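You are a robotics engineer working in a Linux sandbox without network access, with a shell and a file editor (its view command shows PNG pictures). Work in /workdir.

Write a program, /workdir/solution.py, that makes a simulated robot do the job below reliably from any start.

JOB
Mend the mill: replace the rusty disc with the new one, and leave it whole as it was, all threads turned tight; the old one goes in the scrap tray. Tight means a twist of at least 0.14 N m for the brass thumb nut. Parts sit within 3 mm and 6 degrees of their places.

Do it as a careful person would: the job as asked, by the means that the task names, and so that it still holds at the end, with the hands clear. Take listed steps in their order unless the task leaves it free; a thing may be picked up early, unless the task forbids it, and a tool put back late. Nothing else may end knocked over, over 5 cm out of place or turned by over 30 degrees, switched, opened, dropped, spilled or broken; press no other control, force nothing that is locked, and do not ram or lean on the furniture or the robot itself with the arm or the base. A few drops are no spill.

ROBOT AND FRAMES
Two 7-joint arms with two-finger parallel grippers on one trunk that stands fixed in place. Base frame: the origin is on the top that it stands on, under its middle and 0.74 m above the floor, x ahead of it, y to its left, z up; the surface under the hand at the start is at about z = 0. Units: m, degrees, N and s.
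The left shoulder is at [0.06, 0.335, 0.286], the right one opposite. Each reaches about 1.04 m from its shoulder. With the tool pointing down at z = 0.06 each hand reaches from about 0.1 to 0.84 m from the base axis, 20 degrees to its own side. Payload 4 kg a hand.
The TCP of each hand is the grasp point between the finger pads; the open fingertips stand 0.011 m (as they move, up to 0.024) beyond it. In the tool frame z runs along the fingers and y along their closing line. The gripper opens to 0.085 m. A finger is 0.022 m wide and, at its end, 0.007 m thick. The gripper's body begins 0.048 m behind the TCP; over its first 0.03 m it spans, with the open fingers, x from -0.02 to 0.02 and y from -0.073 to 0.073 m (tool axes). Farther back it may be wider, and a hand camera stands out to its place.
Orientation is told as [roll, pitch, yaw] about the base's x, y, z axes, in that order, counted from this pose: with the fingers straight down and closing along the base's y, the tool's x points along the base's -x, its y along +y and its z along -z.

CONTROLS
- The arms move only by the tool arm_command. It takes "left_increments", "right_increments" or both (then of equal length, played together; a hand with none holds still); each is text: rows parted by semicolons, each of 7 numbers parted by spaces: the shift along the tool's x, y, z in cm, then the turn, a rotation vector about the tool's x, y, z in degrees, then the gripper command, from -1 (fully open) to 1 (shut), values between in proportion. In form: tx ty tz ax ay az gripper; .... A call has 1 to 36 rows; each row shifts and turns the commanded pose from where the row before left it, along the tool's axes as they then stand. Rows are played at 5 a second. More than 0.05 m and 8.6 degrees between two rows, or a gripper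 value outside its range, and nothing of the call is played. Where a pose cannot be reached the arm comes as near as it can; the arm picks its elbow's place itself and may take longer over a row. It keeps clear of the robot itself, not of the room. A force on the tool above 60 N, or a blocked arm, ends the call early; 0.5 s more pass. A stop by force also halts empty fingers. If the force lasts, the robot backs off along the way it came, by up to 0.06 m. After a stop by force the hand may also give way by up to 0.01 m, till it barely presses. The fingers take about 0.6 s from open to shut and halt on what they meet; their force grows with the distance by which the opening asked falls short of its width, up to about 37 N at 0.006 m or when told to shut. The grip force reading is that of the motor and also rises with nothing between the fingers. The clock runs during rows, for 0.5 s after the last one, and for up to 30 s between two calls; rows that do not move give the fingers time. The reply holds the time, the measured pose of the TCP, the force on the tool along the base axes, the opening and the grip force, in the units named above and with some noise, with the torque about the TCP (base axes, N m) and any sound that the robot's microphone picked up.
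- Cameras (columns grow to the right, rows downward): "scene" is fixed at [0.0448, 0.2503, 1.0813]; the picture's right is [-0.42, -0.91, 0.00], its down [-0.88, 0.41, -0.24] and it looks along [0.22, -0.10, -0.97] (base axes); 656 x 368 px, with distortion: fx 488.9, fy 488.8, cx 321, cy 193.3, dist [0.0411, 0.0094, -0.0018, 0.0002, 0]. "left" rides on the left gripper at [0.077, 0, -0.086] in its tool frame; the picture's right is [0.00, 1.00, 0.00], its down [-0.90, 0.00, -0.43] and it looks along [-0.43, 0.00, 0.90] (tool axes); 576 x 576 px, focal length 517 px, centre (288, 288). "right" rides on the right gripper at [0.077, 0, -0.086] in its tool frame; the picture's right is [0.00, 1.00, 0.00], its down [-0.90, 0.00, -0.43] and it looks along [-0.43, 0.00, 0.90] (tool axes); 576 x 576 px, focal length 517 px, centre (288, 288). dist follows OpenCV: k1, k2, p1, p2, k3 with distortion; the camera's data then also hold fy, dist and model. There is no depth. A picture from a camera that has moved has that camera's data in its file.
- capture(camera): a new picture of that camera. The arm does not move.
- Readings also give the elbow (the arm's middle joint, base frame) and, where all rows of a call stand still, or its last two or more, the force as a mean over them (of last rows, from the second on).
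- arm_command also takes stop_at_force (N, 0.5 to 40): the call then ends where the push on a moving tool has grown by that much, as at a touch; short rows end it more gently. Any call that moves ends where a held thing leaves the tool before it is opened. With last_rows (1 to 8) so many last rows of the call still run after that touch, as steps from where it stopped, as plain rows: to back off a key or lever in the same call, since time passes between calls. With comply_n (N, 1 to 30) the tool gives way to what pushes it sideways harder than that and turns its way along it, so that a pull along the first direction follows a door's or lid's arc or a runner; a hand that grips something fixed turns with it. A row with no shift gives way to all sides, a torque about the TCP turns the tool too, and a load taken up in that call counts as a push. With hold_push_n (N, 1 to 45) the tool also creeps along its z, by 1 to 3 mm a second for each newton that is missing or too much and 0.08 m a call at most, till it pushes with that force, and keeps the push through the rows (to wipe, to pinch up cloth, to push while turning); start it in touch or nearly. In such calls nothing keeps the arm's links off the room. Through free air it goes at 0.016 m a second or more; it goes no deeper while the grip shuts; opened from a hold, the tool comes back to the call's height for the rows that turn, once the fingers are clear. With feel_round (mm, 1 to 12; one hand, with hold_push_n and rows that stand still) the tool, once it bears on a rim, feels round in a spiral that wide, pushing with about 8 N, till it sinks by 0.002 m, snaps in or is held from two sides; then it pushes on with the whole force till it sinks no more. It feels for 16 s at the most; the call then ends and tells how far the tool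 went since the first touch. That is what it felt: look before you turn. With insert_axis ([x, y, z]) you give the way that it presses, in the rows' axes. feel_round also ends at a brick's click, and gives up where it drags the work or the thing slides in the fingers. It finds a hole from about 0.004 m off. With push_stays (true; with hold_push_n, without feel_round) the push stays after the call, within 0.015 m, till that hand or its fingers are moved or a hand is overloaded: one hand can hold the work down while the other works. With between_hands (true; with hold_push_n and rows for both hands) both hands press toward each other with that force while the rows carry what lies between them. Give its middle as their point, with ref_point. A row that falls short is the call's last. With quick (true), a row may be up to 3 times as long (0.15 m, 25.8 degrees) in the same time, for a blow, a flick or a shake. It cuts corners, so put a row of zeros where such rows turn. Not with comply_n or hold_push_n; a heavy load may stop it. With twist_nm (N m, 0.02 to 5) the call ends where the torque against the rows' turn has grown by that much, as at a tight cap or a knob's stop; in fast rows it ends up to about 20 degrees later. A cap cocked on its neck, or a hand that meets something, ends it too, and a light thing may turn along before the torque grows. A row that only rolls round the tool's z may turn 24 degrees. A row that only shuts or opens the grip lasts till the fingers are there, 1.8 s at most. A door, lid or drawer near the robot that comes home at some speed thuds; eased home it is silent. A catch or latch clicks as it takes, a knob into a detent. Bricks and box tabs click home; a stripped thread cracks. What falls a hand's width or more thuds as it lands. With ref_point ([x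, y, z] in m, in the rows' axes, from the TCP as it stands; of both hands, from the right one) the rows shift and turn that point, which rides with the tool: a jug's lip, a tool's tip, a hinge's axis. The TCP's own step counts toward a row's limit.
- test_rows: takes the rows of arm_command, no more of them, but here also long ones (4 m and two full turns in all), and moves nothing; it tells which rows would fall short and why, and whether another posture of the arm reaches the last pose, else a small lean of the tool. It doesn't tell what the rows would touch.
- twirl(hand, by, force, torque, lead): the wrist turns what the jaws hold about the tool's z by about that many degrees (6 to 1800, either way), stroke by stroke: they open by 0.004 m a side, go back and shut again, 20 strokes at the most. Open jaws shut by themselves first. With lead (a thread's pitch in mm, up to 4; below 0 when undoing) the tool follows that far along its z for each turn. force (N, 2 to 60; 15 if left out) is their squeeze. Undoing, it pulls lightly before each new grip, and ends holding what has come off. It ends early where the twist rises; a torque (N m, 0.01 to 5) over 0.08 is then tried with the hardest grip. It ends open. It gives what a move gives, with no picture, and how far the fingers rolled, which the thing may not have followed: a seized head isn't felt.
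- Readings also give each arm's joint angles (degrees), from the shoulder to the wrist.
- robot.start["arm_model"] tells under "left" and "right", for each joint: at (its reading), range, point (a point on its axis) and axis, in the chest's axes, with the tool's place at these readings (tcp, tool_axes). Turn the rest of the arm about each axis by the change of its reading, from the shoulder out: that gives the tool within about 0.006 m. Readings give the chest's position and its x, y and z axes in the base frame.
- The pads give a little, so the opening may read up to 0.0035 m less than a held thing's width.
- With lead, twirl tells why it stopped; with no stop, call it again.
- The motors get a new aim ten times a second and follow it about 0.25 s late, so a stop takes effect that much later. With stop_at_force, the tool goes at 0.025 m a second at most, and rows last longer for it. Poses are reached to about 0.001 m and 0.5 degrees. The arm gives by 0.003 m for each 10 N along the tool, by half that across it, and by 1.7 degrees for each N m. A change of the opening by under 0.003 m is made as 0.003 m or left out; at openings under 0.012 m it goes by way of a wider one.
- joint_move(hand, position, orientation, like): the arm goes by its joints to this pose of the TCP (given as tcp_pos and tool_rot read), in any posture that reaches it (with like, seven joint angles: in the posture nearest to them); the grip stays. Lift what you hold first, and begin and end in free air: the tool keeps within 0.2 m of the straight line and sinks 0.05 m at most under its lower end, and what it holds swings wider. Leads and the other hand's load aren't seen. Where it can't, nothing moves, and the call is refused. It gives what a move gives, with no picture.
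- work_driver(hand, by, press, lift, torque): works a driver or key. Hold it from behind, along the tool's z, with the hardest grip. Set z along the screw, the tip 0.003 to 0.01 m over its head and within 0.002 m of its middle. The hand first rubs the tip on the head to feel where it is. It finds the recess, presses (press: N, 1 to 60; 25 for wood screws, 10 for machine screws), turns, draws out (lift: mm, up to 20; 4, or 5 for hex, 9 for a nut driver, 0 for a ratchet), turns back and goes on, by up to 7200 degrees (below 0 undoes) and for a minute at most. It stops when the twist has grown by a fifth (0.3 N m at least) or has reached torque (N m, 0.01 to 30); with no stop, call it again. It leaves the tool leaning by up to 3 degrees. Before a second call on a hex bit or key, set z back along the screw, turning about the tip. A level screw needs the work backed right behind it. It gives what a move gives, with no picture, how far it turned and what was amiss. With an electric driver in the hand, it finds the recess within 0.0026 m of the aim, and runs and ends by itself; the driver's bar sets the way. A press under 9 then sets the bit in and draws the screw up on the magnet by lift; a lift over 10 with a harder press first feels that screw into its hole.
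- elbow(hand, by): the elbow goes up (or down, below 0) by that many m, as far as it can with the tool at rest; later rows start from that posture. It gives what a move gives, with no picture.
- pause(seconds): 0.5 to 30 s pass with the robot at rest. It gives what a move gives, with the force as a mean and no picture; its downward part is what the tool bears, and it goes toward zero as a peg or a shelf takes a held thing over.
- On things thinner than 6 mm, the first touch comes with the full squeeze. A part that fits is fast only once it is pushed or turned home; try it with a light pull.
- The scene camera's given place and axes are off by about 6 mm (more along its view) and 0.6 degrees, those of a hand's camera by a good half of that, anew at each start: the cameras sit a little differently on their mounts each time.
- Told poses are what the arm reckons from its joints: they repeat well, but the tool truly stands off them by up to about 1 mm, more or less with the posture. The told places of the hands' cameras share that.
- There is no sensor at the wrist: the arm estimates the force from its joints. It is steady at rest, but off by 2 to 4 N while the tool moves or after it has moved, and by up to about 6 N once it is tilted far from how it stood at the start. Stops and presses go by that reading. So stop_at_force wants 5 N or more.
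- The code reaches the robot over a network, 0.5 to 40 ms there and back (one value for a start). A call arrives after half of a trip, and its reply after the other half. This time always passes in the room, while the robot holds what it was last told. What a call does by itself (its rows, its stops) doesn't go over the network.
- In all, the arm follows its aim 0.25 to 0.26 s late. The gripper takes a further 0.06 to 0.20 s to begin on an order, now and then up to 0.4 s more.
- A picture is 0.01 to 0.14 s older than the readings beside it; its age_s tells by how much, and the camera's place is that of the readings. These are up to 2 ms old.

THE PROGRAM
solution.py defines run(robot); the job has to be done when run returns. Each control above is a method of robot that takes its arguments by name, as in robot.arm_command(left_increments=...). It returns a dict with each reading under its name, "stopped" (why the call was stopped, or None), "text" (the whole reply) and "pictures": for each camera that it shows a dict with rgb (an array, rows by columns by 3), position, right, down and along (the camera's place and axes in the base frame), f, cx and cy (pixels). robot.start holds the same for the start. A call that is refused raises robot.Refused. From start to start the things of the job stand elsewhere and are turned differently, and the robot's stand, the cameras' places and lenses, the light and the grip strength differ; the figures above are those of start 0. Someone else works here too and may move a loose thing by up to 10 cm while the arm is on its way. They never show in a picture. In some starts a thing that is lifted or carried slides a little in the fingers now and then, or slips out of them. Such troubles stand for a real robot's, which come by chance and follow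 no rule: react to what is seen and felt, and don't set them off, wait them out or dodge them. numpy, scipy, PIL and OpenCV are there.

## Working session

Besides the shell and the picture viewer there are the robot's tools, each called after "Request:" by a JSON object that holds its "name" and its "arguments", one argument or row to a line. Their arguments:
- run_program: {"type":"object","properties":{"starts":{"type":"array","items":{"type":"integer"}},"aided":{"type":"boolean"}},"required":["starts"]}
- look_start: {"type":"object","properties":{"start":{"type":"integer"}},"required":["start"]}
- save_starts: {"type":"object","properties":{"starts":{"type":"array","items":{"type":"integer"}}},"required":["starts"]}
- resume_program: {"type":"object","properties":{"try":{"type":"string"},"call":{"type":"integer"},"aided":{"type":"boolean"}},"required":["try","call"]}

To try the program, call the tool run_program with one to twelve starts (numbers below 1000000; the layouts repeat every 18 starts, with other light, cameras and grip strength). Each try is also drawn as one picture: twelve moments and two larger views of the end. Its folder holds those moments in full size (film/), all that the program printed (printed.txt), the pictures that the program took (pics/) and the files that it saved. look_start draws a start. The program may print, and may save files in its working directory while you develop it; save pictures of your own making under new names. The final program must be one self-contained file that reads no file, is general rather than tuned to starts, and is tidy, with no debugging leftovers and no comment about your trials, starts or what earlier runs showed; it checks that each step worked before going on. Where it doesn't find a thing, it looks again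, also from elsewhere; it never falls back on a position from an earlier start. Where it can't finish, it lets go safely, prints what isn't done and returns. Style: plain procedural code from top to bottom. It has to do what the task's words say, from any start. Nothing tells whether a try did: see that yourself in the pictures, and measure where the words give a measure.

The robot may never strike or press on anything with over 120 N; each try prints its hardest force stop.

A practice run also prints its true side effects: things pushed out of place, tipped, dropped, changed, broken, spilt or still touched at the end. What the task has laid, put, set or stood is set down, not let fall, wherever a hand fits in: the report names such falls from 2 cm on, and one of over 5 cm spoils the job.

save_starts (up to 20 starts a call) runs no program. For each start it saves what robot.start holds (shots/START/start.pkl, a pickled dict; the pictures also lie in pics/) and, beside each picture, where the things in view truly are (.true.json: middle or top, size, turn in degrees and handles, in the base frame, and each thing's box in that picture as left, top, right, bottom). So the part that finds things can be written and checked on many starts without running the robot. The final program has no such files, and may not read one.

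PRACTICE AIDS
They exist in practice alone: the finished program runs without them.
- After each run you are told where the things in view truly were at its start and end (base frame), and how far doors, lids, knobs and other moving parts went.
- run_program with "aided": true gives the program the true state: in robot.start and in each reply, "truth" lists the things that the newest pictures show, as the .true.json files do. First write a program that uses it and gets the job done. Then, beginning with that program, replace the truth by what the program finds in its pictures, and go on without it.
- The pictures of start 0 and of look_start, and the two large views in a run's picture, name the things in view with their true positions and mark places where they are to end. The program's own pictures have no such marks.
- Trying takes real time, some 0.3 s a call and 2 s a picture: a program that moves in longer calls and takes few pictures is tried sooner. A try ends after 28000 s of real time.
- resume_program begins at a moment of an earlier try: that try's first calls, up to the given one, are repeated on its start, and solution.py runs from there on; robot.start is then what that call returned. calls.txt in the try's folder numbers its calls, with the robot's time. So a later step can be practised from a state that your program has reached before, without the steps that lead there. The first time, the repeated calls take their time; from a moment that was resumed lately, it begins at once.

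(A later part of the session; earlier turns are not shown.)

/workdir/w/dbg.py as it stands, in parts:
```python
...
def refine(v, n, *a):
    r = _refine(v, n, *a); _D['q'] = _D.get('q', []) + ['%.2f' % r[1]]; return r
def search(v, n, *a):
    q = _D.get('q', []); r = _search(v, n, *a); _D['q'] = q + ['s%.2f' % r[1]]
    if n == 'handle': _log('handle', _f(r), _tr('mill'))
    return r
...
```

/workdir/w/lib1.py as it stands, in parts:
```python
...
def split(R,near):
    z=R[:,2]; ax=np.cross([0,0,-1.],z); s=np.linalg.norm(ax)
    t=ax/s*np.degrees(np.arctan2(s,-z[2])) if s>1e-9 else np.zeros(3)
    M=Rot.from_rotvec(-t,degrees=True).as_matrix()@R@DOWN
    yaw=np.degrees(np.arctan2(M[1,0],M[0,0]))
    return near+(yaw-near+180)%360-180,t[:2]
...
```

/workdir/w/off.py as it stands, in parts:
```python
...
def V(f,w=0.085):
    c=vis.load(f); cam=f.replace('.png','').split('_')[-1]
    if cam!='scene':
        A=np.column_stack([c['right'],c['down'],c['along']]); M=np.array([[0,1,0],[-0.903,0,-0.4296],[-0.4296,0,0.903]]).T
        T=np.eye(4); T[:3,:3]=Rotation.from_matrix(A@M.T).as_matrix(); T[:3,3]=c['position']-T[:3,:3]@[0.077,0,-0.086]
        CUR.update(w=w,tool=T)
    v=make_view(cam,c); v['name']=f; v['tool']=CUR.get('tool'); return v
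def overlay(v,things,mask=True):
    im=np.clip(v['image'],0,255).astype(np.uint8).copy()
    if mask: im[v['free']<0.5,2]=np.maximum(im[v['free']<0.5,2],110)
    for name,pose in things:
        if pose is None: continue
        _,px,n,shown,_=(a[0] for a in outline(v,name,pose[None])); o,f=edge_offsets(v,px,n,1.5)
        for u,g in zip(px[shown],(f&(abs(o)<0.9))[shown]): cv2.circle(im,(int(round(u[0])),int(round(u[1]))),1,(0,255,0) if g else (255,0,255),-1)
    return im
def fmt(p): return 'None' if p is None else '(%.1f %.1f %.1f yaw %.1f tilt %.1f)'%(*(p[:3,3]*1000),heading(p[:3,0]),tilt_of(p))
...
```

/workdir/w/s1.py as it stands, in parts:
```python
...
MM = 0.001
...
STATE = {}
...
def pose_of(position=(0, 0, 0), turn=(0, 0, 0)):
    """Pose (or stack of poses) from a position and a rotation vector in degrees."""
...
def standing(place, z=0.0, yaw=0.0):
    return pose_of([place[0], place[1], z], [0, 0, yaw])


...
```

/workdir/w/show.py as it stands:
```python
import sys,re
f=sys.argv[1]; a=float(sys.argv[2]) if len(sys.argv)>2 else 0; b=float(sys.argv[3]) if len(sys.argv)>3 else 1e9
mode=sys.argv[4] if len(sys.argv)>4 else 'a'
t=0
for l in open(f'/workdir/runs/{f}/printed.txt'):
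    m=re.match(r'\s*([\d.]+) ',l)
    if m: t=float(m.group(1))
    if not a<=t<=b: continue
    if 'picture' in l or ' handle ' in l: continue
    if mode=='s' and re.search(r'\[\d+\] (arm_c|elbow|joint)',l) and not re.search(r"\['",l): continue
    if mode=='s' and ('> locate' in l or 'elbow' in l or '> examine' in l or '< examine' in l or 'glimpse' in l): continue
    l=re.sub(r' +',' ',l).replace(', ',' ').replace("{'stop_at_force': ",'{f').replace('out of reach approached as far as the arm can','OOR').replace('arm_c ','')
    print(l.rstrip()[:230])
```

Request:
{"name": "run_program", "arguments": {
  "starts": [0,7,3,11],
  "aided": true
}}

```text
start 0: the program ran to its end; ended at 843 s after 307 calls; force stops 0; side effects: none; picture: runs/022_start0/film.png
truly, at the start (base frame, m): food mill bowl middle [0.274, 0.275, 0.059], turned -95.0 degrees; new disc middle [0.348, 0.004, 0.025], turned 13.0 degrees; mill crank middle [0.264, 0.218, 0.098], turned -95.0 degrees; brass thumb nut middle [0.265, 0.231, 0.116], turned -95.0 degrees; rusty disc middle [0.265, 0.231, 0.075], turned -95.0 degrees; scrap tray top [0.31, -0.18, 0.004], turned -90.0 degrees; crank rest middle [0.32, 0.495, 0.03], turned -90.0 degrees; leaflet middle [0.596, 0.288, 0.133], turned -98.0 degrees; scrap tray middle [0.31, -0.18, 0.011], turned -90.0 degrees
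truly, at the end (base frame, m): food mill bowl middle [0.273, 0.273, 0.059], turned -99.0 degrees; new disc middle [0.262, 0.23, 0.075], turned 35.0 degrees; mill crank middle [0.26, 0.216, 0.098], turned -99.0 degrees; brass thumb nut middle [0.262, 0.229, 0.116], turned 167.0 degrees; rusty disc middle [0.309, -0.181, 0.029], turned -136.0 degrees; scrap tray top [0.31, -0.18, 0.004], turned -90.0 degrees; leaflet middle [0.596, 0.288, 0.133], turned -98.0 degrees; crank rest middle [0.321, 0.495, 0.03], turned -90.0 degrees; scrap tray middle [0.31, -0.18, 0.011], turned -90.0 degrees
 0.0] w 0.0413 q [-7, 9, -37, 137, 9, 35, -9] e [121, 343, 702] 
 785.8   [297] arm_c l 9  [262.0, 229.3, 136.2] [0.1, -0.3, -147.9] F [-1.6, 2.5, 0.2] w 0.0413 q [2, 7, -25, 138, 5, 35, -64] e [114, 333, 702] 
 815.6   [298] twirl l 1 {'by': 360, 'lead': 1.25, 'torque': 0.2} [262.4, 228.6, 135.2] [0.1, -0.1, 38.6] F [-3.2, 1.1, 0.4] w 0.0444 q [-30, 18, -68, 137, 28, 39, 81] e [165, 402, 687] ['fingers rolled: 322.0', 'strokes: 4', 'stopped: the twist at the wrist rose to the torque asked for']
 816.9   [299] arm_c l 1  [262.4, 228.6, 135.1] [0.1, -0.1, 38.6] F [-3.3, 1.2, 0.4] w 0.0413 q [-30, 18, -68, 137, 28, 39, 81] e [165, 402, 687] 
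 816.9   [300] picture left
 816.9   - track [view mill 0.45] = True (262.2 228.9 0.0 y-96.3 t0.0) q 0.93 TRUE c(272 273 59) y-97.0 t0 z[0.0, 0.118] 
 816.9   - track [view nut 0.25] = True (261.9 228.7 107.3 y-96.3 t0.0) q 0.51 s0.61 TRUE c(263 229 116) y173.0 t0 z[0.107, 0.125] 
 820.8   [301] arm_c l 14  [262.0, 228.9, 136.1] [0.1, -0.2, 152.0] F [-1.6, 1.4, 1.2] w 0.0413 q [-7, 9, -37, 137, 9, 35, -9] e [122, 346, 702] 
 823.1   [302] arm_c l 9  [262.2, 228.8, 136.5] [-0.1, -0.1, -147.6] F [-1.3, 0.2, 0.2] w 0.0413 q [2, 7, -25, 138, 5, 35, -65] e [115, 333, 703] 
 834.5   [303] twirl l 1 {'by': 30, 'lead': 1.25, 'torque': 0.2} [262.0, 228.7, 136.3] [0.2, -0.2, -148.5] F [-1.8, 0.0, 0.0] w 0.0444 q [2, 7, -25, 138, 5, 34, -63] e [113, 334, 703] ['fingers rolled: 2.0', 'strokes: 2', 'stopped: the twist at the wrist rose to the torque asked for']
 835.2   [304] arm_c l 1  [261.9, 228.7, 136.3] [0.2, -0.2, -148.5] F [-1.8, 0.0, 0.2] w 0.0413 q [2, 7, -25, 138, 5, 34, -63] e [113, 334, 703] 
 835.2   [305] picture left
 835.2   - track [view mill 0.45] = True (261.8 229.5 0.0 y-96.3 t0.0) q 0.53 s0.53 TRUE c(273 273 59) y-99.0 t0 z[0.0, 0.118] 
 835.2   - track [view nut 0.25] = True (260.9 229.0 106.2 y-96.3 t0.0) q 0.62 s0.83 TRUE c(262 229 116) y167.0 t0 z[0.107, 0.125] 
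 839.9   [306] arm_c l 17 {'stop_at_force': 10} [262.4, 229.0, 216.1] [0.2, -0.2, -148.5] F [-1.5, 1.9, 0.1] w 0.0413 q [0, -4, -24, 128, -2, 55, -53] e [27, 336, 705] 
 839.9 < tighten  = True  3.8s
The mill is mended.
 839.9 > withdraw [] 
 839.9   > park [left [[0.262 0.23  0.   ] [0.262 0.23  0.05 ] [ 0.309 -0.18   0.   ] [0.321 0.495 0.   ] [0.262 0.231 0.055] [0.261 0.229 0.106] [ 0.308 -0.181  0.004]]] 
 843.4     [307] joint l 1  [360.1, 335.6, 380.4] [0.1, 0.2, 179.9] F [-1.3, 1.4, 0.2] w 0.0413 q [-9, -1, -7, 94, 0, 86, 1] e [44, 333, 705]

start 7: the program ran to its end; ended at 976 s after 373 calls; force stops 0; side effects: none; picture: runs/022_start7/film.png
truly, at the start (base frame, m): food mill bowl middle [0.336, 0.319, 0.059], turned -96.0 degrees; new disc middle [0.356, 0.058, 0.025], turned 34.0 degrees; mill crank middle [0.326, 0.262, 0.098], turned -96.0 degrees; brass thumb nut middle [0.327, 0.275, 0.116], turned -96.0 degrees; rusty disc middle [0.327, 0.275, 0.075], turned -96.0 degrees; scrap tray top [0.31, -0.13, 0.004], turned -90.0 degrees; crank rest middle [0.32, 0.545, 0.03], turned -90.0 degrees; leaflet middle [0.606, 0.294, 0.133], turned -92.0 degrees; scrap tray middle [0.31, -0.13, 0.011], turned -90.0 degrees
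truly, at the end (base frame, m): food mill bowl middle [0.336, 0.318, 0.059], turned -96.0 degrees; new disc middle [0.328, 0.274, 0.075], turned 58.0 degrees; mill crank middle [0.326, 0.26, 0.098], turned -95.0 degrees; brass thumb nut middle [0.327, 0.273, 0.116], turned 155.0 degrees; rusty disc middle [0.31, -0.13, 0.029], turned -113.0 degrees; scrap tray top [0.31, -0.13, 0.004], turned -90.0 degrees; crank rest middle [0.32, 0.545, 0.03], turned -90.0 degrees; scrap tray middle [0.31, -0.13, 0.011], turned -90.0 degrees
q [-7, 13, -21, 130, 7, 37, -67] e [151, 348, 696] 
 946.1   [363] twirl l 1 {'by': 360, 'lead': 1.25, 'torque': 0.2} [327.3, 273.5, 135.7] [0.1, 0.3, 57.8] F [0.3, -0.8, 0.1] w 0.0444 q [-40, 27, -68, 130, 35, 45, 70] e [196, 458, 663] ['fingers rolled: 322.0', 'strokes: 4', 'stopped: the twist at the wrist rose to the torque asked for']
 947.3   [364] arm_c l 1  [327.3, 273.5, 135.6] [0.1, 0.3, 57.8] F [0.3, -0.8, 0.0] w 0.0413 q [-40, 27, -68, 130, 35, 45, 70] e [196, 458, 663] 
 947.3   [365] picture left
 947.3   - track [view mill 0.45] = True (327.7 273.5 0.0 y-94.1 t0.0) q 0.69 s0.80 TRUE c(336 318 59) y-96.0 t0 z[0.0, 0.118] 
 947.3   - track [view nut 0.25] = True (327.2 272.9 107.6 y-94.1 t0.0) q 0.53 s0.64 TRUE c(327 273 116) y161.0 t0 z[0.107, 0.125] 
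 951.4   [366] arm_c l 14  [327.7, 273.3, 136.4] [0.1, -0.1, 167.1] F [2.1, -0.5, 0.4] w 0.0413 q [-18, 15, -35, 130, 14, 38, -14] e [158, 370, 692] 
 953.7   [367] arm_c l 9  [328.0, 273.7, 136.5] [-0.1, -0.1, -133.1] F [2.0, 0.0, -0.7] w 0.0413 q [-7, 13, -22, 130, 8, 37, -67] e [152, 348, 696] 
 965.3   [368] twirl l 1 {'by': 30, 'lead': 1.25, 'torque': 0.2} [327.9, 274.0, 136.1] [-0.1, -0.2, -135.4] F [1.4, -0.7, -0.7] w 0.0448 q [-7, 13, -22, 130, 8, 37, -65] e [152, 348, 696] ['fingers rolled: 1.0', 'strokes: 2', 'stopped: the twist at the wrist rose to the torque asked for']
 966.5   [369] arm_c l 1  [327.9, 274.0, 136.0] [-0.1, -0.2, -135.4] F [1.3, -0.7, -0.5] w 0.0416 q [-7, 13, -22, 130, 8, 37, -65] e [152, 348, 696] 
 966.5   [370] picture left
 966.5   - track [view mill 0.45] = True (327.6 273.2 0.0 y-94.1 t0.0) q 1.00 TRUE c(336 318 59) y-96.0 t0 z[0.0, 0.118] 
 966.5   - track [view nut 0.25] = True (327.1 272.6 105.7 y-94.1 t0.0) q 0.61 s0.82 TRUE c(327 273 116) y155.0 t0 z[0.107, 0.125] 
 971.1   [371] arm_c l 18 {'stop_at_force': 10} [327.6, 273.8, 216.3] [-0.1, -0.1, -135.4] F [1.6, 0.3, -0.8] w 0.0416 q [-10, 3, -22, 122, 1, 55, -57] e [78, 339, 706] 
 971.1 < tighten  = True  6.6s
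The mill is mended.
 971.1 > withdraw [] 
 971.1   > park [left [[0.328 0.273 0.   ] [0.328 0.274 0.05 ] [ 0.311 -0.131  0.   ] [0.321 0.545 0.   ] [0.328 0.274 0.055] [0.327 0.273 0.106] [ 0.31  -0.13   0.004]]] 
 973.3     [372] joint l 1  [315.1, 490.2, 298.3] [0.3, -0.2, -120.4] F [3.4, 0.0, 0.1] w 0.0416 q [-32, 0, 0, 107, 0, 71, -26] e [59, 335, 706] 
 976.0     [373] joint l 1  [137.1, 624.8, 379.4] [0.3, 0.0, -105.1] F [1.1, 1.6, 0.1] w 0.0416 q [-73, -1, 2, 94, 0, 86, 0] e [52, 322, 706]

start 3: the program ran to its end; ended at 828 s after 303 calls; force stops 0; side effects: none; picture: runs/022_start3/film.png
truly, at the start (base frame, m): food mill bowl middle [0.358, 0.226, 0.059], turned -82.0 degrees; new disc middle [0.152, 0.019, 0.025], turned -60.0 degrees; mill crank middle [0.361, 0.168, 0.098], turned -82.0 degrees; brass thumb nut middle [0.359, 0.181, 0.116], turned -82.0 degrees; rusty disc middle [0.359, 0.181, 0.075], turned -82.0 degrees; scrap tray top [0.31, -0.18, 0.004], turned -90.0 degrees; leaflet middle [0.603, 0.297, 0.133], turned -93.0 degrees; crank rest middle [0.32, 0.495, 0.03], turned -90.0 degrees; scrap tray middle [0.31, -0.18, 0.011], turned -90.0 degrees
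truly, at the end (base frame, m): food mill bowl middle [0.358, 0.224, 0.059], turned -84.0 degrees; new disc middle [0.358, 0.179, 0.075], turned -69.0 degrees; mill crank middle [0.359, 0.165, 0.098], turned -85.0 degrees; brass thumb nut middle [0.358, 0.178, 0.116], turned -180.0 degrees; rusty disc middle [0.31, -0.18, 0.029], turned -128.0 degrees; scrap tray top [0.31, -0.18, 0.004], turned -90.0 degrees; leaflet middle [0.603, 0.297, 0.133], turned -93.0 degrees; scrap tray middle [0.31, -0.18, 0.011], turned -90.0 degrees; crank rest middle [0.32, 0.495, 0.03], turned -90.0 degrees
-0.1, 2.1, 1.0] w 0.042 q [7, 20, -24, 120, 12, 41, -12] e [202, 318, 682] 
 770.8   [293] arm_c l 9  [358.0, 177.9, 137.4] [0.2, -0.1, -146.9] F [-0.4, 0.1, 1.1] w 0.042 q [19, 18, -9, 121, 4, 40, -64] e [186, 290, 685] 
 801.8   [294] twirl l 1 {'by': 360, 'lead': 1.25, 'torque': 0.2} [358.5, 178.4, 135.9] [0.5, 0.1, 101.3] F [0.0, 0.4, 1.1] w 0.0452 q [-4, 23, -40, 120, 21, 43, 29] e [225, 349, 672] ['fingers rolled: 327.0', 'strokes: 4', 'stopped: the twist at the wrist rose to the torque asked for']
 803.0   [295] arm_c l 1  [358.5, 178.4, 135.9] [0.5, 0.1, 101.3] F [0.0, 0.5, 1.1] w 0.0424 q [-4, 23, -40, 120, 21, 43, 29] e [225, 349, 672] 
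 803.0   [296] picture left
 803.0   - track [view mill 0.45] = True (358.6 178.3 0.0 y-83.5 t0.0) q 0.86 TRUE c(358 224 59) y-84.0 t0 z[0.0, 0.118] 
 803.0   - track [view nut 0.25] = True (358.4 179.1 106.0 y-83.5 t0.0) q 0.67 s0.86 TRUE c(358 178 116) y178.0 t0 z[0.107, 0.125] 
 805.4   [297] arm_c l 7  [359.0, 178.3, 135.0] [-0.2, -0.1, 153.3] F [-0.4, 2.3, -0.2] w 0.0424 q [6, 20, -25, 120, 13, 41, -14] e [206, 318, 679] 
 807.7   [298] arm_c l 9  [359.1, 178.4, 134.7] [-0.1, 0.0, -146.5] F [-0.3, 0.6, -0.2] w 0.0424 q [19, 18, -9, 121, 4, 40, -65] e [189, 290, 684] 
 819.1   [299] twirl l 1 {'by': 30, 'lead': 1.25, 'torque': 0.2} [359.2, 178.9, 134.8] [-0.1, 0.0, -146.9] F [-0.1, 0.4, 0.4] w 0.0448 q [19, 18, -9, 121, 4, 40, -64] e [189, 290, 684] ['fingers rolled: 0.0', 'strokes: 2', 'stopped: the twist at the wrist rose to the torque asked for']
 820.3   [300] arm_c l 1  [359.2, 178.9, 134.8] [-0.1, 0.0, -146.9] F [0.0, 0.5, 0.4] w 0.042 q [19, 18, -9, 121, 4, 40, -64] e [189, 290, 684] 
 820.3   [301] picture left
 820.3   - track [view mill 0.45] = True (358.4 178.0 0.0 y-83.5 t0.0) q 1.00 TRUE c(358 224 59) y-84.0 t0 z[0.0, 0.118] 
 820.3   - track [view nut 0.25] = True (358.3 178.1 106.7 y-83.5 t0.0) q 0.73 TRUE c(358 178 116) y-180.0 t0 z[0.107, 0.125] 
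 824.5   [302] arm_c l 18 {'stop_at_force': 10} [358.7, 179.0, 214.7] [-0.1, 0.0, -146.9] F [-1.0, 0.3, -0.8] w 0.042 q [18, 10, -10, 113, 2, 56, -62] e [134, 311, 699] 
 824.5 < tighten  = True  3.7s
The mill is mended.
 824.5 > withdraw [] 
 824.5   > park [left [[0.358 0.178 0.   ] [0.358 0.178 0.05 ] [ 0.311 -0.181  0.   ] [0.32  0.495 0.   ] [0.359 0.179 0.055] [0.358 0.178 0.107] [ 0.31  -0.181  0.004]]] 
 828.4     [303] joint l 1  [364.6, 327.9, 380.0] [0.1, 0.1, -179.8] F [-0.1, 0.9, -0.1] w 0.042 q [0, -1, 0, 94, 0, 86, 0] e [50, 335, 706]

start 11: the program ran to its end; ended at 816 s after 304 calls; force stops 0; side effects: none; picture: runs/022_start11/film.png
truly, at the start (base frame, m): food mill bowl middle [0.301, 0.284, 0.059], turned -123.0 degrees; new disc middle [0.301, 0.039, 0.025], turned -87.0 degrees; mill crank middle [0.265, 0.239, 0.098], turned -123.0 degrees; brass thumb nut middle [0.272, 0.249, 0.116], turned -123.0 degrees; rusty disc middle [0.273, 0.249, 0.075], turned -123.0 degrees; scrap tray top [0.31, -0.13, 0.004], turned -90.0 degrees; crank rest middle [0.32, 0.545, 0.03], turned -90.0 degrees; scrap tray middle [0.31, -0.13, 0.011], turned -90.0 degrees; leaflet middle [0.591, 0.22, 0.133], turned -94.0 degrees
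truly, at the end (base frame, m): food mill bowl middle [0.301, 0.276, 0.059], turned -132.0 degrees; new disc middle [0.268, 0.247, 0.075], turned -95.0 degrees; mill crank middle [0.259, 0.236, 0.098], turned -132.0 degrees; brass thumb nut middle [0.268, 0.246, 0.116], turned 139.0 degrees; rusty disc middle [0.31, -0.13, 0.029], turned -159.0 degrees; scrap tray top [0.31, -0.13, 0.004], turned -90.0 degrees; crank rest middle [0.321, 0.546, 0.03], turned -90.0 degrees; scrap tray middle [0.31, -0.13, 0.011], turned -90.0 degrees
[-1, 7, -25, 138, 5, 35, -63] e [114, 338, 702] 
 786.3   [294] twirl l 1 {'by': 360, 'lead': 1.25, 'torque': 0.2} [268.9, 245.5, 135.3] [0.2, 0.2, 40.0] F [-0.6, -1.7, 0.3] w 0.0446 q [-36, 19, -70, 137, 28, 39, 84] e [162, 417, 685] ['fingers rolled: 322.0', 'strokes: 4', 'stopped: the twist at the wrist rose to the torque asked for']
 787.5   [295] arm_c l 1  [268.9, 245.5, 135.3] [0.2, 0.2, 40.0] F [-0.5, -1.8, 0.2] w 0.0413 q [-36, 19, -70, 137, 28, 39, 84] e [162, 417, 685] 
 787.5   [296] picture left
 787.5   - track [view mill 0.45] = True (269.0 245.1 0.0 y-121.9 t0.0) q 0.65 s0.65 TRUE c(300 277 59) y-130.0 t0 z[0.0, 0.118] 
 787.5   - track [view nut 0.25] = True (268.6 244.7 107.5 y-121.9 t0.0) q 0.55 s0.68 TRUE c(268 246 116) y144.0 t0 z[0.107, 0.125] 
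 791.6   [297] arm_c l 14  [268.7, 245.7, 136.7] [0.2, 0.0, 156.5] F [0.3, -0.1, -0.2] w 0.0413 q [-13, 9, -38, 137, 9, 35, -8] e [117, 350, 701] 
 793.9   [298] arm_c l 9  [268.8, 245.5, 136.3] [0.1, -0.3, -143.6] F [-0.1, -0.7, -0.4] w 0.0413 q [-2, 7, -26, 138, 5, 35, -64] e [114, 338, 702] 
 805.3   [299] twirl l 1 {'by': 30, 'lead': 1.25, 'torque': 0.2} [268.6, 245.8, 136.2] [0.0, -0.3, -145.7] F [1.6, -1.2, 0.3] w 0.0446 q [-2, 7, -26, 138, 5, 35, -62] e [114, 338, 702] ['fingers rolled: 1.0', 'strokes: 2', 'stopped: the twist at the wrist rose to the torque asked for']
 806.5   [300] arm_c l 1  [268.6, 245.8, 136.2] [0.0, -0.3, -145.7] F [1.7, -1.1, 0.3] w 0.0413 q [-2, 7, -26, 138, 5, 35, -62] e [114, 338, 702] 
 806.5   [301] picture left
 806.5   - track [view mill 0.45] = True (268.6 245.6 0.0 y-121.9 t0.0) q 0.88 TRUE c(301 276 59) y-132.0 t0 z[0.0, 0.118] 
 806.5   - track [view nut 0.25] = True (267.6 245.0 105.3 y-121.9 t0.0) q 0.62 s0.81 TRUE c(268 246 116) y139.0 t0 z[0.107, 0.125] 
 810.9   [302] arm_c l 17 {'stop_at_force': 10} [269.2, 246.2, 216.2] [0.0, -0.3, -145.7] F [1.1, -1.1, -1.4] w 0.0413 q [-5, -4, -24, 128, -2, 55, -52] e [27, 333, 705] 
 810.9 < tighten  = True  4.3s
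The mill is mended.
 810.9 > withdraw [] 
 810.9   > park [left [[0.269 0.246 0.   ] [0.268 0.246 0.05 ] [ 0.31 -0.13  0.  ] [0.321 0.546 0.   ] [0.269 0.247 0.055] [0.268 0.245 0.105] [ 0.31  -0.131  0.004]]] 
 812.8     [303] joint l 1  [307.8, 456.2, 298.3] [0.1, -0.2, -125.2] F [-0.1, -2.1, -0.9] w 0.0413 q [-26, -2, 1, 110, 0, 72, -27] e [39, 326, 706] 
 815.5     [304] joint l 1  [138.6, 625.0, 380.0] [0.1, 0.1, -104.8] F [1.6, -0.5, 0.0] w 0.0413 q [-61, -1, 13, 94, 0, 86, 0] e [50, 323, 706]
```

```bash
cd /workdir && for s in 0 7 3 11; do echo == $s; grep -n "Trying\|REFUSED\|test_rows\|hardest\|reach appro" runs/022_start$s/printed.txt | cut -c1-260; done; python3 w/show.py 022_start7 0 2000 s | cut -c1-190 | sed -n 1,200p | grep -v "track \[view \(mill\|nut\)"
```

```text
== 0
== 7
141:Trying again: the mill is not where it was.
381:Trying again: the new disc is not where it was.
575:Trying again: the mill is not where it was.
== 3
== 11
 0.0 > survey []
 0.0 - find [[view] mill [0.5 0.05] 0.6] = [(332.7 264.3 0.0 y0.0 t0.0) 0.981] TRUE c(336 319 59) y-96.0 t0 z[0.0 0.118] 1.5s
 0.0 - find [[view] new disc [0.5 0.05] 0.6] = [(361.9 45.3 0.0 y0.0 t0.0) 0.826] TRUE c(356 58 25) y34.0 t0 z[0.0 0.05] 1.6s
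 0.0 - find [[view] tray [0.5 0.05] 0.6] = [(317.9 -145.8 0.0 y90.0 t0.0) 0.982] TRUE c(310 -130 11) y-90.0 t0 z[0.0 0.022]
 0.0 - find [[view] rest [0.5 0.05] 0.6] = [(323.1 536.6 0.0 y-89.8 t0.0) 0.812] TRUE c(320 545 30) y-90.0 t0 z[0.0 0.06]
 0.0 > find_crank []
 0.0 > park [right [0.333 0.264 0. ]]
 41.8 - calibrate [[view view view view view view] arr(11200 4 4)] = True [-3.21 2.71 2.43] [-0.46 0.12 0.05] 3.6s
 41.8 - find [[view view view view view view] mill [0.333 0.264 0. ] 0.15] = [(327.8 274.7 0.0 y0.0 t0.0) 0.965] TRUE c(336 319 59) y-96.0 t0 z[0.0 0.118] 1.8s
 61.1 > bring [nut table]
 61.1 > pick_up [nut table]
 61.1 > unscrew []
 61.1 > reach_for [left nut (0.0 0.0 29.0 y-39.2 t180.0)]
 191.2 [81] l 11 {f6} [327.3 274.2 141.2] [-0.2 0.0 -70.9] F [1.4 -0.7 -2.1] w 0.0301 q [43 12 37 132 -11 39 -106] e [132 272 696] ['stopped in row 4 (left hand): the force on the tool chang
 200.2 > recover [nut the mill is not where it was]
Trying again: the mill is not where it was.
 219.4 - find [[view view view] mill [0.328 0.274 0. ] 0.15] = [(327.6 274.2 0.0 y0.0 t0.0) 0.991] TRUE c(336 318 59) y-96.0 t0 z[0.0 0.118]
 235.1 - find [[view view view] nut [0.328 0.274 0.112] 0.15] = [(327.5 274.3 112.6 y-95.6 t0.0) 0.83] TRUE c(327 274 122) y165.0 t0 z[0.113 0.131]
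 235.1 > pick_up [nut table]
 235.1 > unscrew []
 235.1 > reach_for [left nut (0.1 0.1 29.0 y-39.2 t180.0)]
 256.1 [112] l 10 {f6} [326.8 274.1 141.7] [-0.1 -0.1 -70.8] F [-1.5 -1.5 -0.4] w 0.0301 q [52 13 48 132 -16 39 -101] e [128 254 693] ['stopped in row 3 (left hand): the force on the tool ch
 277.1 - measure_load [view nut] = None (327.2 274.6 122.0 y148.4 t0.6) held(0.4 -0.0 29.3 y-39.2 t179.6) q 0.81 TRUE c(327 275 132) y-67.0 t0 z[0.122 0.141]
 277.1 < unscrew = left 2.2s
 277.1 < pick_up = table 2.2s
 277.1 > set_down [table]
 282.9 - measure_load [view nut] = None (327.1 274.8 164.3 y148.4 t0.7) held(0.4 0.1 29.3 y-39.2 t179.5) q 0.85 TRUE c(326 275 174) y-67.0 t0 z[0.165 0.183]
 290.3 - measure_load [view nut] = None (220.1 99.9 163.9 y-29.8 t0.9) held(0.5 -0.1 29.4 y-39.2 t179.7) q 0.59 s0.34 TRUE c(220 99 174) y117.0 t1 z[0.164 0.183]
 299.4 [129] l 5 {f6} [219.6 100.9 28.9] [0.1 0.3 111.0] F [0.0 0.1 0.0] w 0.0297 q [53 31 -1 137 3 11 11] e [193 159 646] ['stopped in row 4 (left hand): the force on the tool changed by as
 304.4 > bring [crank rest]
 328.1 - find [[view view view] rest [0.323 0.537 0. ] 0.15] = [(320.3 545.2 0.0 y90.3 t0.0) 0.825] TRUE c(320 545 30) y-90.0 t0 z[0.0 0.06]
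 328.1 > pick_up [crank rest]
 328.1 > plan_move [crank rest]
 328.1 < plan_move = [left (-0.0 0.0 54.7 y180.0 t180.0) rest]
 328.1 > reach_for [left crank (-0.0 0.0 54.7 y180.0 t180.0)]
 336.6 - track [view crank 0.25] = True (329.7 275.7 55.2 y-93.8 t1.6) q 0.78 TRUE c(328 261 98) y-94.0 t3 z[0.052 0.144]
 340.8 - track [view crank 0.25] = True (329.5 275.9 54.3 y-93.8 t2.7) q 0.81 TRUE c(328 261 98) y-94.0 t3 z[0.052 0.144]
 342.9 < pick_up = rest
 342.9 > set_down [rest]
 347.6 - measure_load [view crank] = None (329.4 275.0 130.2 y-94.0 t2.7) held(-0.7 0.1 54.6 y-179.8 t179.8) q 0.88 TRUE c(328 261 174) y-94.0 t3 z[0.128 0.22]
 353.9 - measure_load [view crank] = None (320.0 545.6 130.3 y-134.6 t0.2) held(-0.3 0.2 54.7 y-179.8 t179.8) q 0.85 TRUE c(311 537 174) y-135.0 t0 z[0.131 0.218]
 353.9 - track [view rest 0.45] = True (320.2 545.2 0.0 y90.3 t0.0) q 0.93 TRUE c(320 545 30) y-90.0 t0 z[0.0 0.06]
 362.1 [160] l 20 {f6} [320.5 545.8 68.5] [-0.2 -0.2 -134.4] F [-0.2 0.1 -0.1] w 0.0248 q [-38 27 1 125 0 27 -5] e [210 456 657] ['stopped in row 20 (left hand): the force on the tool change
 367.0 - track [view rest 0.45] = True (320.4 545.4 0.0 y90.3 t0.0) q 0.71 TRUE c(320 545 30) y-90.0 t0 z[0.0 0.06]
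 367.0 - track [view crank] = True (321.1 546.1 14.8 y-134.5 t0.4) q 0.85 TRUE c(311 536 58) y-135.0 t1 z[0.014 0.102]
 367.0 > bring [old disc tray]
 367.0 > park [left [0.329 0.275 0. ]]
 405.7 - calibrate [[view view view view view view] arr(11200 4 4)] = True [-2.42 2.98 -3.97] [-0.06 0.38 0.09] 2.9s
 405.7 - find [[view view view view view view] mill [0.329 0.275 0. ] 0.15] = [(329.7 274.2 0.0 y0.0 t0.0) 0.966] TRUE c(337 319 59) y-94.0 t0 z[0.0 0.118] 1.7s
 427.8 - find [[view view view] tray [ 0.318 -0.146 0. ] 0.15] = [(310.2 -130.4 0.0 y0.1 t0.0) 0.727] TRUE c(310 -130 11) y-90.0 t0 z[0.0 0.022]
 427.8 > pick_up [old disc tray]
 427.8 > plan_move [old disc tray]
 427.8 < plan_move = [right (-0.0 0.0 49.7 y180.0 t180.0) tray]
 427.8 > reach_for [right old disc (-0.0 0.0 49.7 y180.0 t180.0)]
 443.3 < pick_up = tray
 443.3 > set_down [tray]
 448.1 - measure_load [view old disc] = None (330.4 273.7 130.4 y-109.4 t0.1) held(0.4 0.4 49.5 y-179.9 t179.6) q 0.81 TRUE c(330 274 155) y-94.0 t0 z[0.13 0.18]
 453.1 - measure_load [view old disc] = None (310.2 -130.6 130.7 y-134.8 t0.2) held(1.1 0.5 49.3 y-179.9 t179.5) q 0.85 TRUE c(310 -130 155) y-113.0 t0 z[0.13 0.181]
 460.9 [203] r 10 {f6} [309.5 -130.0 53.9] [0.1 -0.5 -134.7] F [-0.8 -0.6 0.8] w 0.0168 q [38 28 0 128 0 22 5] e [222 -207 654] ['stopped in row 10 (right hand): the force on the tool change
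 466.1 - track [view tray 0.45] = True (310.6 -130.6 0.0 y0.1 t0.0) q 0.96 TRUE c(310 -130 11) y-90.0 t0 z[0.0 0.022]
 466.1 - track [view old disc] = True (310.3 -130.5 4.0 y-134.9 t0.0) q 0.83 TRUE c(310 -130 29) y-113.0 t0 z[0.004 0.054]
 466.1 > bring [new disc mill]
 485.8 - find [[view view view] new disc [0.362 0.045 0. ] 0.15] = [(356.1 57.4 0.0 y0.0 t0.0) 0.883] TRUE c(356 58 25) y34.0 t0 z[0.0 0.05]
 485.8 > pick_up [new disc mill]
 485.8 > plan_move [new disc mill]
 485.8 < plan_move = [right (-0.0 0.0 49.7 y180.0 t180.0) mill]
 485.8 > reach_for [right new disc (-0.0 0.0 49.7 y180.0 t180.0)]
 496.6 - track [view new disc 0.25] = True (356.0 57.6 0.0 y-120.0 t0.0) q 0.93 TRUE c(356 58 25) y34.0 t0 z[0.0 0.05]
 500.8 - track [view new disc 0.25] = False (356.0 57.6 0.0 y-120.0 t0.0) q 0.03 s0.00 TRUE c(420 124 25) y34.0 t0 z[0.0 0.05]
 500.8 > recover [new disc the new disc is not where it was]
Trying again: the new disc is not where it was.
 526.2 - find [[view view view] mill [0.33 0.274 0. ] 0.15] = [(329.7 274.2 0.0 y0.0 t0.0) 0.989] TRUE c(337 319 59) y-94.0 t0 z[0.0 0.118]
 542.3 - find [[view view view] new disc [0.356 0.058 0. ] 0.15] = [(420.2 123.5 0.0 y0.0 t0.0) 0.867] TRUE c(420 124 25) y34.0 t0 z[0.0 0.05]
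 557.6 - find [[view view view] new disc [0.42 0.124 0. ] 0.15] = [(420.3 123.1 0.0 y0.0 t0.0) 0.868] TRUE c(420 124 25) y34.0 t0 z[0.0 0.05] 1.8s
 557.6 > pick_up [new disc mill]
 557.6 > plan_move [new disc mill]
 557.6 < plan_move = [right (-0.0 0.0 49.7 y180.0 t180.0) mill]
 557.6 > reach_for [right new disc (-0.0 0.0 49.7 y180.0 t180.0)]
 568.8 - track [view new disc 0.25] = True (420.2 123.1 0.0 y-135.0 t0.0) q 0.95 TRUE c(420 124 25) y34.0 t0 z[0.0 0.05]
 573.0 - track [view new disc 0.25] = True (419.9 122.8 0.0 y-135.0 t0.0) q 0.76 TRUE c(420 124 25) y34.0 t0 z[0.0 0.05]
 575.1 < pick_up = mill
 575.1 > set_down [mill]
 581.3 - measure_load [view new disc] = None (420.5 122.5 117.0 y-135.0 t0.1) held(-0.3 0.6 49.5 y179.8 t179.7) q 0.80 TRUE c(420 123 142) y34.0 t0 z[0.117 0.167]
 584.8 - measure_load [view new disc] = None (329.6 273.7 129.8 y-109.6 t0.3) held(-0.8 0.6 49.5 y179.8 t179.8) q 0.95 TRUE c(329 275 155) y60.0 t0 z[0.129 0.18]
 592.0 [258] r 27 {f6} [329.2 275.7 99.5] [0.1 -0.3 -109.8] F [0.1 -0.3 1.6] w 0.0175 q [65 59 -2 46 1 73 3] e [216 -1 498] ['stopped in row 27 (right hand): the force on the tool changed by
 597.2 - track [view new disc] = True (329.5 274.5 49.8 y-109.4 t0.0) q 0.72 TRUE c(329 276 75) y60.0 t0 z[0.05 0.1]
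 597.2 > bring [crank mill]
 617.0 - find [[view view view] mill [0.33 0.274 0. ] 0.15] = [(329.6 274.2 0.0 y0.0 t0.0) 0.991] TRUE c(337 319 59) y-94.0 t0 z[0.0 0.118]
 617.0 > pick_up [crank mill]
 617.0 > plan_move [crank mill]
 617.0 > park [right [0.321 0.546 0.015]]
 626.8 < plan_move = [left (-0.0 0.0 54.7 y180.0 t180.0) mill]
 626.8 > reach_for [left crank (-0.0 0.0 54.7 y180.0 t180.0)]
 631.3 - track [view rest 0.45] = True (320.6 545.2 0.0 y90.3 t0.0) q 0.68 s0.71 TRUE c(320 545 30) y-90.0 t0 z[0.0 0.06]
 631.3 - track [view crank 0.25] = True (321.3 546.0 15.0 y-134.5 t0.7) q 0.83 TRUE c(311 536 58) y-135.0 t1 z[0.014 0.102]
 635.5 - track [view crank 0.25] = True (320.7 546.0 13.9 y-134.8 t1.4) q 0.65 s0.82 TRUE c(311 536 58) y-135.0 t1 z[0.014 0.102]
 638.1 < pick_up = mill 1.6s
 638.1 > set_down [mill]
 642.0 - measure_load [view crank] = None (321.1 545.7 72.8 y-134.0 t1.0) held(-0.0 0.4 54.4 y179.0 t179.7) q 0.72 TRUE c(311 536 116) y-135.0 t1 z[0.072 0.16]
 651.1 - measure_load [view crank] = None (329.4 273.3 129.4 y-94.7 t0.2) held(-0.8 0.2 54.8 y179.3 t179.7) q 0.83 TRUE c(328 261 173) y-95.0 t0 z[0.13 0.217]
 657.8 [289] l 25 {f6} [329.4 275.1 108.9] [-0.2 0.3 -94.9] F [1.6 1.0 1.7] w 0.0248 q [12 16 0 133 0 30 -96] e [176 309 690] ['stopped in row 25 (left hand): the force on the tool changed b
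 662.6 - track [view crank] = True (329.8 275.8 54.9 y-93.9 t1.0) q 0.68 s0.74 TRUE c(328 262 98) y-94.0 t2 z[0.052 0.143]
 662.6 > bring [nut mill]
 662.6 > pick_up [nut mill]
 662.6 > plan_move [nut mill]
 662.6 < plan_move = [left (-0.0 0.0 28.7 y180.0 t180.0) mill]
 662.6 > reach_for [left nut (-0.0 0.0 28.7 y180.0 t180.0)]
 681.9 < pick_up = mill 1.8s
 681.9 > set_down [mill]
 686.4 - measure_load [view nut] = None (220.4 100.5 74.8 y120.0 t1.0) held(-0.4 -0.4 29.2 y180.0 t178.9) q 0.87 TRUE c(220 100 84) y117.0 t0 z[0.075 0.093]
 693.5 - measure_load [view nut] = None (329.1 274.9 164.4 y160.6 t0.5) held(-0.5 -0.2 29.3 y-180.0 t178.8) q 0.91 TRUE c(329 274 174) y158.0 t1 z[0.164 0.183]
 697.7 [309] l 6 {f6} [330.3 274.3 143.1] [0.3 -1.0 160.6] F [0.9 -0.6 -0.2] w 0.0301 q [11 11 0 129 0 39 8] e [144 319 698] ['stopped in row 6 (left hand): the force on the tool changed by 
 702.8 > tighten []
 702.8 > bring [nut mill]
 702.8 > reach_for [left nut (-0.0 0.2 29.0 y-113.4 t180.0)]
 737.2 [319] twirl l 1 {'by': 360 'lead': 1.25 'torque': 0.2} [329.7 274.4 140.7] [0.2 0.0 47.2] F [2.3 0.1 -1.4] w 0.0444 q [-41 27 -69 129 35 46 80] e [193 460 663] ['fingers rolled: 360.0
 738.4 > recover [nut the mill is not where it was]
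Trying again: the mill is not where it was.
 742.1 > tighten []
 742.1 > bring [nut mill]
 760.1 - find [[view view view] mill [0.33 0.274 0. ] 0.15] = [(329.7 274.3 0.0 y0.0 t0.0) 0.989] TRUE c(337 319 59) y-94.0 t0 z[0.0 0.118]
 775.9 - find [[view view view] nut [0.329 0.274 0.113] 0.15] = [(329.6 274.3 112.8 y-94.1 t0.0) 0.8] TRUE c(329 274 122) y155.0 t0 z[0.113 0.131]
 775.9 > reach_for [left nut (-0.0 0.1 29.0 y141.4 t180.0)]
 817.0 [343] twirl l 1 {'by': 360 'lead': 1.25 'torque': 0.2} [329.6 274.1 139.6] [-0.1 -0.2 47.1] F [0.8 0.3 0.3] w 0.0444 q [-41 27 -70 129 36 46 79] e [194 461 662] ['fingers rolled: 360.
 847.4 [348] twirl l 1 {'by': 360 'lead': 1.25 'torque': 0.2} [329.2 274.1 138.7] [0.1 0.0 47.6] F [1.5 0.0 -1.3] w 0.0444 q [-41 27 -69 129 36 46 79] e [196 461 662] ['fingers rolled: 360.0
 877.9 [353] twirl l 1 {'by': 360 'lead': 1.25 'torque': 0.2} [329.3 274.4 138.4] [-0.2 0.0 47.1] F [1.4 0.3 1.7] w 0.0444 q [-41 27 -70 129 37 46 79] e [195 463 660] ['fingers rolled: 360.0
 908.5 [358] twirl l 1 {'by': 360 'lead': 1.25 'torque': 0.2} [328.4 274.6 137.5] [0.0 -0.2 47.0] F [2.6 0.7 -0.7] w 0.0444 q [-41 27 -69 130 37 46 79] e [196 462 662] ['fingers rolled: 360.
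 946.1 [363] twirl l 1 {'by': 360 'lead': 1.25 'torque': 0.2} [327.3 273.5 135.7] [0.1 0.3 57.8] F [0.3 -0.8 0.1] w 0.0444 q [-40 27 -68 130 35 45 70] e [196 458 663] ['fingers rolled: 322.0
 965.3 [368] twirl l 1 {'by': 30 'lead': 1.25 'torque': 0.2} [327.9 274.0 136.1] [-0.1 -0.2 -135.4] F [1.4 -0.7 -0.7] w 0.0448 q [-7 13 -22 130 8 37 -65] e [152 348 696] ['fingers rolled: 1.
 971.1 < tighten = True 6.6s
The mill is mended.
 971.1 > withdraw []
 971.1 > park [left [[0.328 0.273 0. ] [0.328 0.274 0.05 ] [ 0.311 -0.131 0. ] [0.321 0.545 0. ] [0.328 0.274 0.055] [0.327 0.273 0.106] [ 0.31 -0.13 0.004]]]
```

```bash
cd /workdir && python3 w/show.py 022_start11 0 2000 s | grep "track \[view mill\|> bring\|twirl\|> tighten" | cut -c1-190
```

```text
 62.6 > bring [nut table]
 68.0 - track [view mill 0.45] = True (273.5 249.1 0.0 y-123.2 t0.0) q 1.00 TRUE c(301 284 59) y-123.0 t0 z[0.0 0.118]
 73.2 - track [view mill 0.45] = True (273.4 248.8 0.0 y-123.2 t0.0) q 0.61 s0.63 TRUE c(301 284 59) y-123.0 t0 z[0.0 0.118]
 92.3 - track [view mill 0.45] = True (273.1 248.8 0.0 y-123.2 t0.0) q 0.85 TRUE c(301 284 59) y-123.0 t0 z[0.0 0.118]
 110.8 - track [view mill 0.45] = True (273.2 248.6 0.0 y-123.2 t0.0) q 0.78 TRUE c(301 284 59) y-124.0 t0 z[0.0 0.118]
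 128.9 - track [view mill 0.45] = True (272.6 248.5 0.0 y-123.2 t0.0) q 0.74 TRUE c(300 284 59) y-124.0 t0 z[0.0 0.118]
 146.7 - track [view mill 0.45] = True (272.5 248.3 0.0 y-123.2 t0.0) q 0.63 s0.63 TRUE c(301 284 59) y-123.0 t0 z[0.0 0.118]
 165.1 - track [view mill 0.45] = True (272.8 248.3 0.0 y-123.2 t0.0) q 0.63 s0.63 TRUE c(301 284 59) y-123.0 t0 z[0.0 0.118]
 183.2 - track [view mill 0.45] = True (272.5 248.2 0.0 y-123.2 t0.0) q 0.64 s0.64 TRUE c(300 284 59) y-123.0 t0 z[0.0 0.118]
 203.3 - track [view mill 0.45] = True (272.0 247.4 0.0 y-123.2 t0.0) q 0.66 s0.66 TRUE c(300 283 59) y-123.0 t0 z[0.0 0.118]
 226.0 - track [view mill 0.45] = True (272.0 244.8 0.0 y-123.2 t0.0) q 0.22 s0.99 TRUE c(299 281 59) y-122.0 t0 z[0.0 0.118]
 238.4 - track [view mill] = True (271.7 245.1 0.0 y-123.2 t0.0) q 0.96 TRUE c(299 281 59) y-122.0 t0 z[0.0 0.118]
 263.6 > bring [crank rest]
 298.9 - track [view mill 0.45] = True (271.8 244.9 0.0 y-123.2 t0.0) q 0.94 TRUE c(299 281 59) y-122.0 t0 z[0.0 0.118]
 329.1 > bring [old disc tray]
 399.4 - track [view mill 0.45] = True (271.1 244.5 0.0 y-121.9 t0.0) q 0.87 TRUE c(299 281 59) y-122.0 t0 z[0.0 0.118]
 427.0 > bring [new disc mill]
 475.0 - track [view mill 0.45] = True (271.0 244.3 0.0 y-121.9 t0.0) q 0.98 TRUE c(299 281 59) y-122.0 t0 z[0.0 0.118]
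 487.6 - track [view mill 0.45] = True (270.9 244.3 0.0 y-121.9 t0.0) q 0.98 TRUE c(299 281 59) y-122.0 t0 z[0.0 0.118]
 487.6 > bring [crank mill]
 540.4 - track [view mill 0.45] = True (271.8 245.0 0.0 y-121.9 t0.0) q 1.00 TRUE c(299 281 59) y-122.0 t0 z[0.0 0.118]
 552.1 - track [view mill 0.45] = True (271.7 244.9 0.0 y-121.9 t0.0) q 0.92 TRUE c(299 281 59) y-122.0 t0 z[0.0 0.118]
 552.1 > bring [nut mill]
 582.5 - track [view mill 0.45] = True (271.9 245.3 0.0 y-121.9 t0.0) q 0.93 TRUE c(299 281 59) y-122.0 t0 z[0.0 0.118]
 591.7 - track [view mill 0.45] = True (271.8 245.1 0.0 y-121.9 t0.0) q 0.97 TRUE c(299 281 59) y-122.0 t0 z[0.0 0.118]
 591.7 > tighten []
 591.7 > bring [nut mill]
 596.1 - track [view mill 0.45] = True (271.7 244.8 0.0 y-121.9 t0.0) q 0.95 TRUE c(299 281 59) y-122.0 t0 z[0.0 0.118]
 624.3 [269] twirl l 1 {'by': 360 'lead': 1.25 'torque': 0.2} [272.0 245.0 141.0] [0.3 0.0 36.7] F [0.3 -1.4 -0.4] w 0.0446 q [0 7 -23 137 5 36 115] e [109 336 704] ['fingers rolled: 360.0' 
 625.5 - track [view mill 0.45] = True (271.9 244.6 0.0 y-121.9 t0.0) q 0.72 TRUE c(299 281 59) y-122.0 t0 z[0.0 0.118]
 656.1 [274] twirl l 1 {'by': 360 'lead': 1.25 'torque': 0.2} [270.5 244.6 140.5] [0.2 0.2 36.6] F [1.3 -2.2 1.2] w 0.0446 q [-37 18 -71 136 27 40 89] e [155 416 687] ['fingers rolled: 360.0
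 657.3 - track [view mill 0.45] = True (270.8 244.5 0.0 y-121.9 t0.0) q 0.88 TRUE c(298 280 59) y-123.0 t0 z[0.0 0.118]
 687.0 [279] twirl l 1 {'by': 360 'lead': 1.25 'torque': 0.2} [270.5 245.5 138.8] [-0.1 -0.1 36.5] F [-0.4 -2.4 0.8] w 0.0446 q [-37 18 -70 137 27 39 89] e [153 412 687] ['fingers rolled: 36
 688.2 - track [view mill 0.45] = True (269.5 244.6 0.0 y-121.9 t0.0) q 0.72 TRUE c(297 280 59) y-123.0 t0 z[0.0 0.118]
 718.0 [284] twirl l 1 {'by': 360 'lead': 1.25 'torque': 0.2} [269.7 244.9 138.4] [-0.1 -0.3 36.4] F [0.0 -0.9 -0.1] w 0.0446 q [-36 18 -70 137 27 39 89] e [154 412 688] ['fingers rolled: 36
 719.2 - track [view mill 0.45] = True (269.5 244.3 0.0 y-121.9 t0.0) q 0.71 TRUE c(297 280 59) y-123.0 t0 z[0.0 0.118]
 748.4 [289] twirl l 1 {'by': 360 'lead': 1.25 'torque': 0.2} [268.5 244.3 136.0] [0.2 -0.3 36.8] F [0.3 -0.9 0.3] w 0.0446 q [-35 18 -69 137 28 39 87] e [158 412 686] ['fingers rolled: 360.
 749.6 - track [view mill 0.45] = True (269.3 244.6 0.0 y-121.9 t0.0) q 0.77 TRUE c(297 280 59) y-123.0 t0 z[0.0 0.118]
 786.3 [294] twirl l 1 {'by': 360 'lead': 1.25 'torque': 0.2} [268.9 245.5 135.3] [0.2 0.2 40.0] F [-0.6 -1.7 0.3] w 0.0446 q [-36 19 -70 137 28 39 84] e [162 417 685] ['fingers rolled: 322.
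 787.5 - track [view mill 0.45] = True (269.0 245.1 0.0 y-121.9 t0.0) q 0.65 s0.65 TRUE c(300 277 59) y-130.0 t0 z[0.0 0.118]
 805.3 [299] twirl l 1 {'by': 30 'lead': 1.25 'torque': 0.2} [268.6 245.8 136.2] [0.0 -0.3 -145.7] F [1.6 -1.2 0.3] w 0.0446 q [-2 7 -26 138 5 35 -62] e [114 338 702] ['fingers rolled: 1.0' 
 806.5 - track [view mill 0.45] = True (268.6 245.6 0.0 y-121.9 t0.0) q 0.88 TRUE c(301 276 59) y-132.0 t0 z[0.0 0.118]
```

```bash
cd /workdir && python3 w/show.py 022_start7 198 201 a | cut -c1-200;  python3 w/show.py 022_start7 736 739 a | cut -c1-200; cat > w/pic.py <<'E'
import sys,re,glob
# pic.py RUN t : file of the picture taken at time t
def pic(run,t):
    fs=sorted(f for f in glob.glob(f'/workdir/runs/{run}/pics/*.png') if not f.split('/')[-1].startswith('000'))
    ts=[float(l.split()[0]) for l in open(f'/workdir/runs/{run}/printed.txt') if re.search(r'\] picture',l)]
    assert len(fs)==len(ts),(len(fs),len(ts))
    return [f for f,x in zip(fs,ts) if abs(x-t)<0.06]
if __name__=='__main__' and len(sys.argv)>2 and 'pic.py' in sys.argv[0]:
    for t in sys.argv[2:]: print(*pic(sys.argv[1],float(t)))
E
python3 w/pic.py 022_start7 200.2 738.4 947.3
```

```text
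 200.2 [85] l 16 [328.3 274.2 140.9] [-0.3 -0.2 45.3] F [2.4 -0.2 -1.6] w 0.042 q [3 11 -9 131 2 37 119] e [142 331 699]
 200.2 - track [view mill 0.45] = False (327.9 274.3 0.0 y-95.5 t0.0) q 0.42 s0.47 TRUE c(336 318 59) y-96.0 t0 z[0.0 0.118]
 200.2 > recover [nut the mill is not where it was]
Trying again: the mill is not where it was.
 737.2 [319] twirl l 1 {'by': 360 'lead': 1.25 'torque': 0.2} [329.7 274.4 140.7] [0.2 0.0 47.2] F [2.3 0.1 -1.4] w 0.0444 q [-41 27 -69 129 35 46 80] e [193 460 663] ['fingers rolled: 360.0' 'strokes
 738.4 [320] l 1 [329.7 274.4 140.7] [0.2 0.0 47.2] F [2.3 0.1 -1.4] w 0.0416 q [-41 27 -69 129 35 46 80] e [193 460 663]
 738.4 - track [view mill 0.45] = False (329.7 274.3 0.0 y-94.3 t0.0) q 0.44 s0.44 TRUE c(337 319 59) y-94.0 t0 z[0.0 0.118]
 738.4 > recover [nut the mill is not where it was]
Trying again: the mill is not where it was.
/workdir/runs/022_start7/pics/111_left.png
/workdir/runs/022_start7/pics/369_left.png
/workdir/runs/022_start7/pics/417_left.png
```

```bash
cd /workdir && cat > w/t9.py <<'E'
exec(open('/workdir/w/off.py').read())
STATE['mount']['left']=pose_of(np.array([-3.21,2.71,2.43])*MM,[-0.46,0.12,0.05])
ims=[]
for n,m in (('111',[.3279,.2743]),('369',[.3297,.2743])):
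    v=V(f'/workdir/runs/022_start7/pics/{n}_left.png',0.042); p,q=refine([v],'mill',standing(m),[.005,.005,0,0,0,0]); print(fmt(p),q)
    ims.append(overlay(v,[('mill',p)]))
cv2.imwrite('/workdir/w/o.png',cv2.resize(np.hstack(ims)[...,::-1],None,fx=1.4,fy=1.4))
E
python3 w/t9.py
```

```text
(328.0 274.1 0.0 yaw 0.0 tilt 0.0) 0.43478260869565216
(329.7 274.0 0.0 yaw 0.0 tilt 0.0) 0.4418604651162791
```

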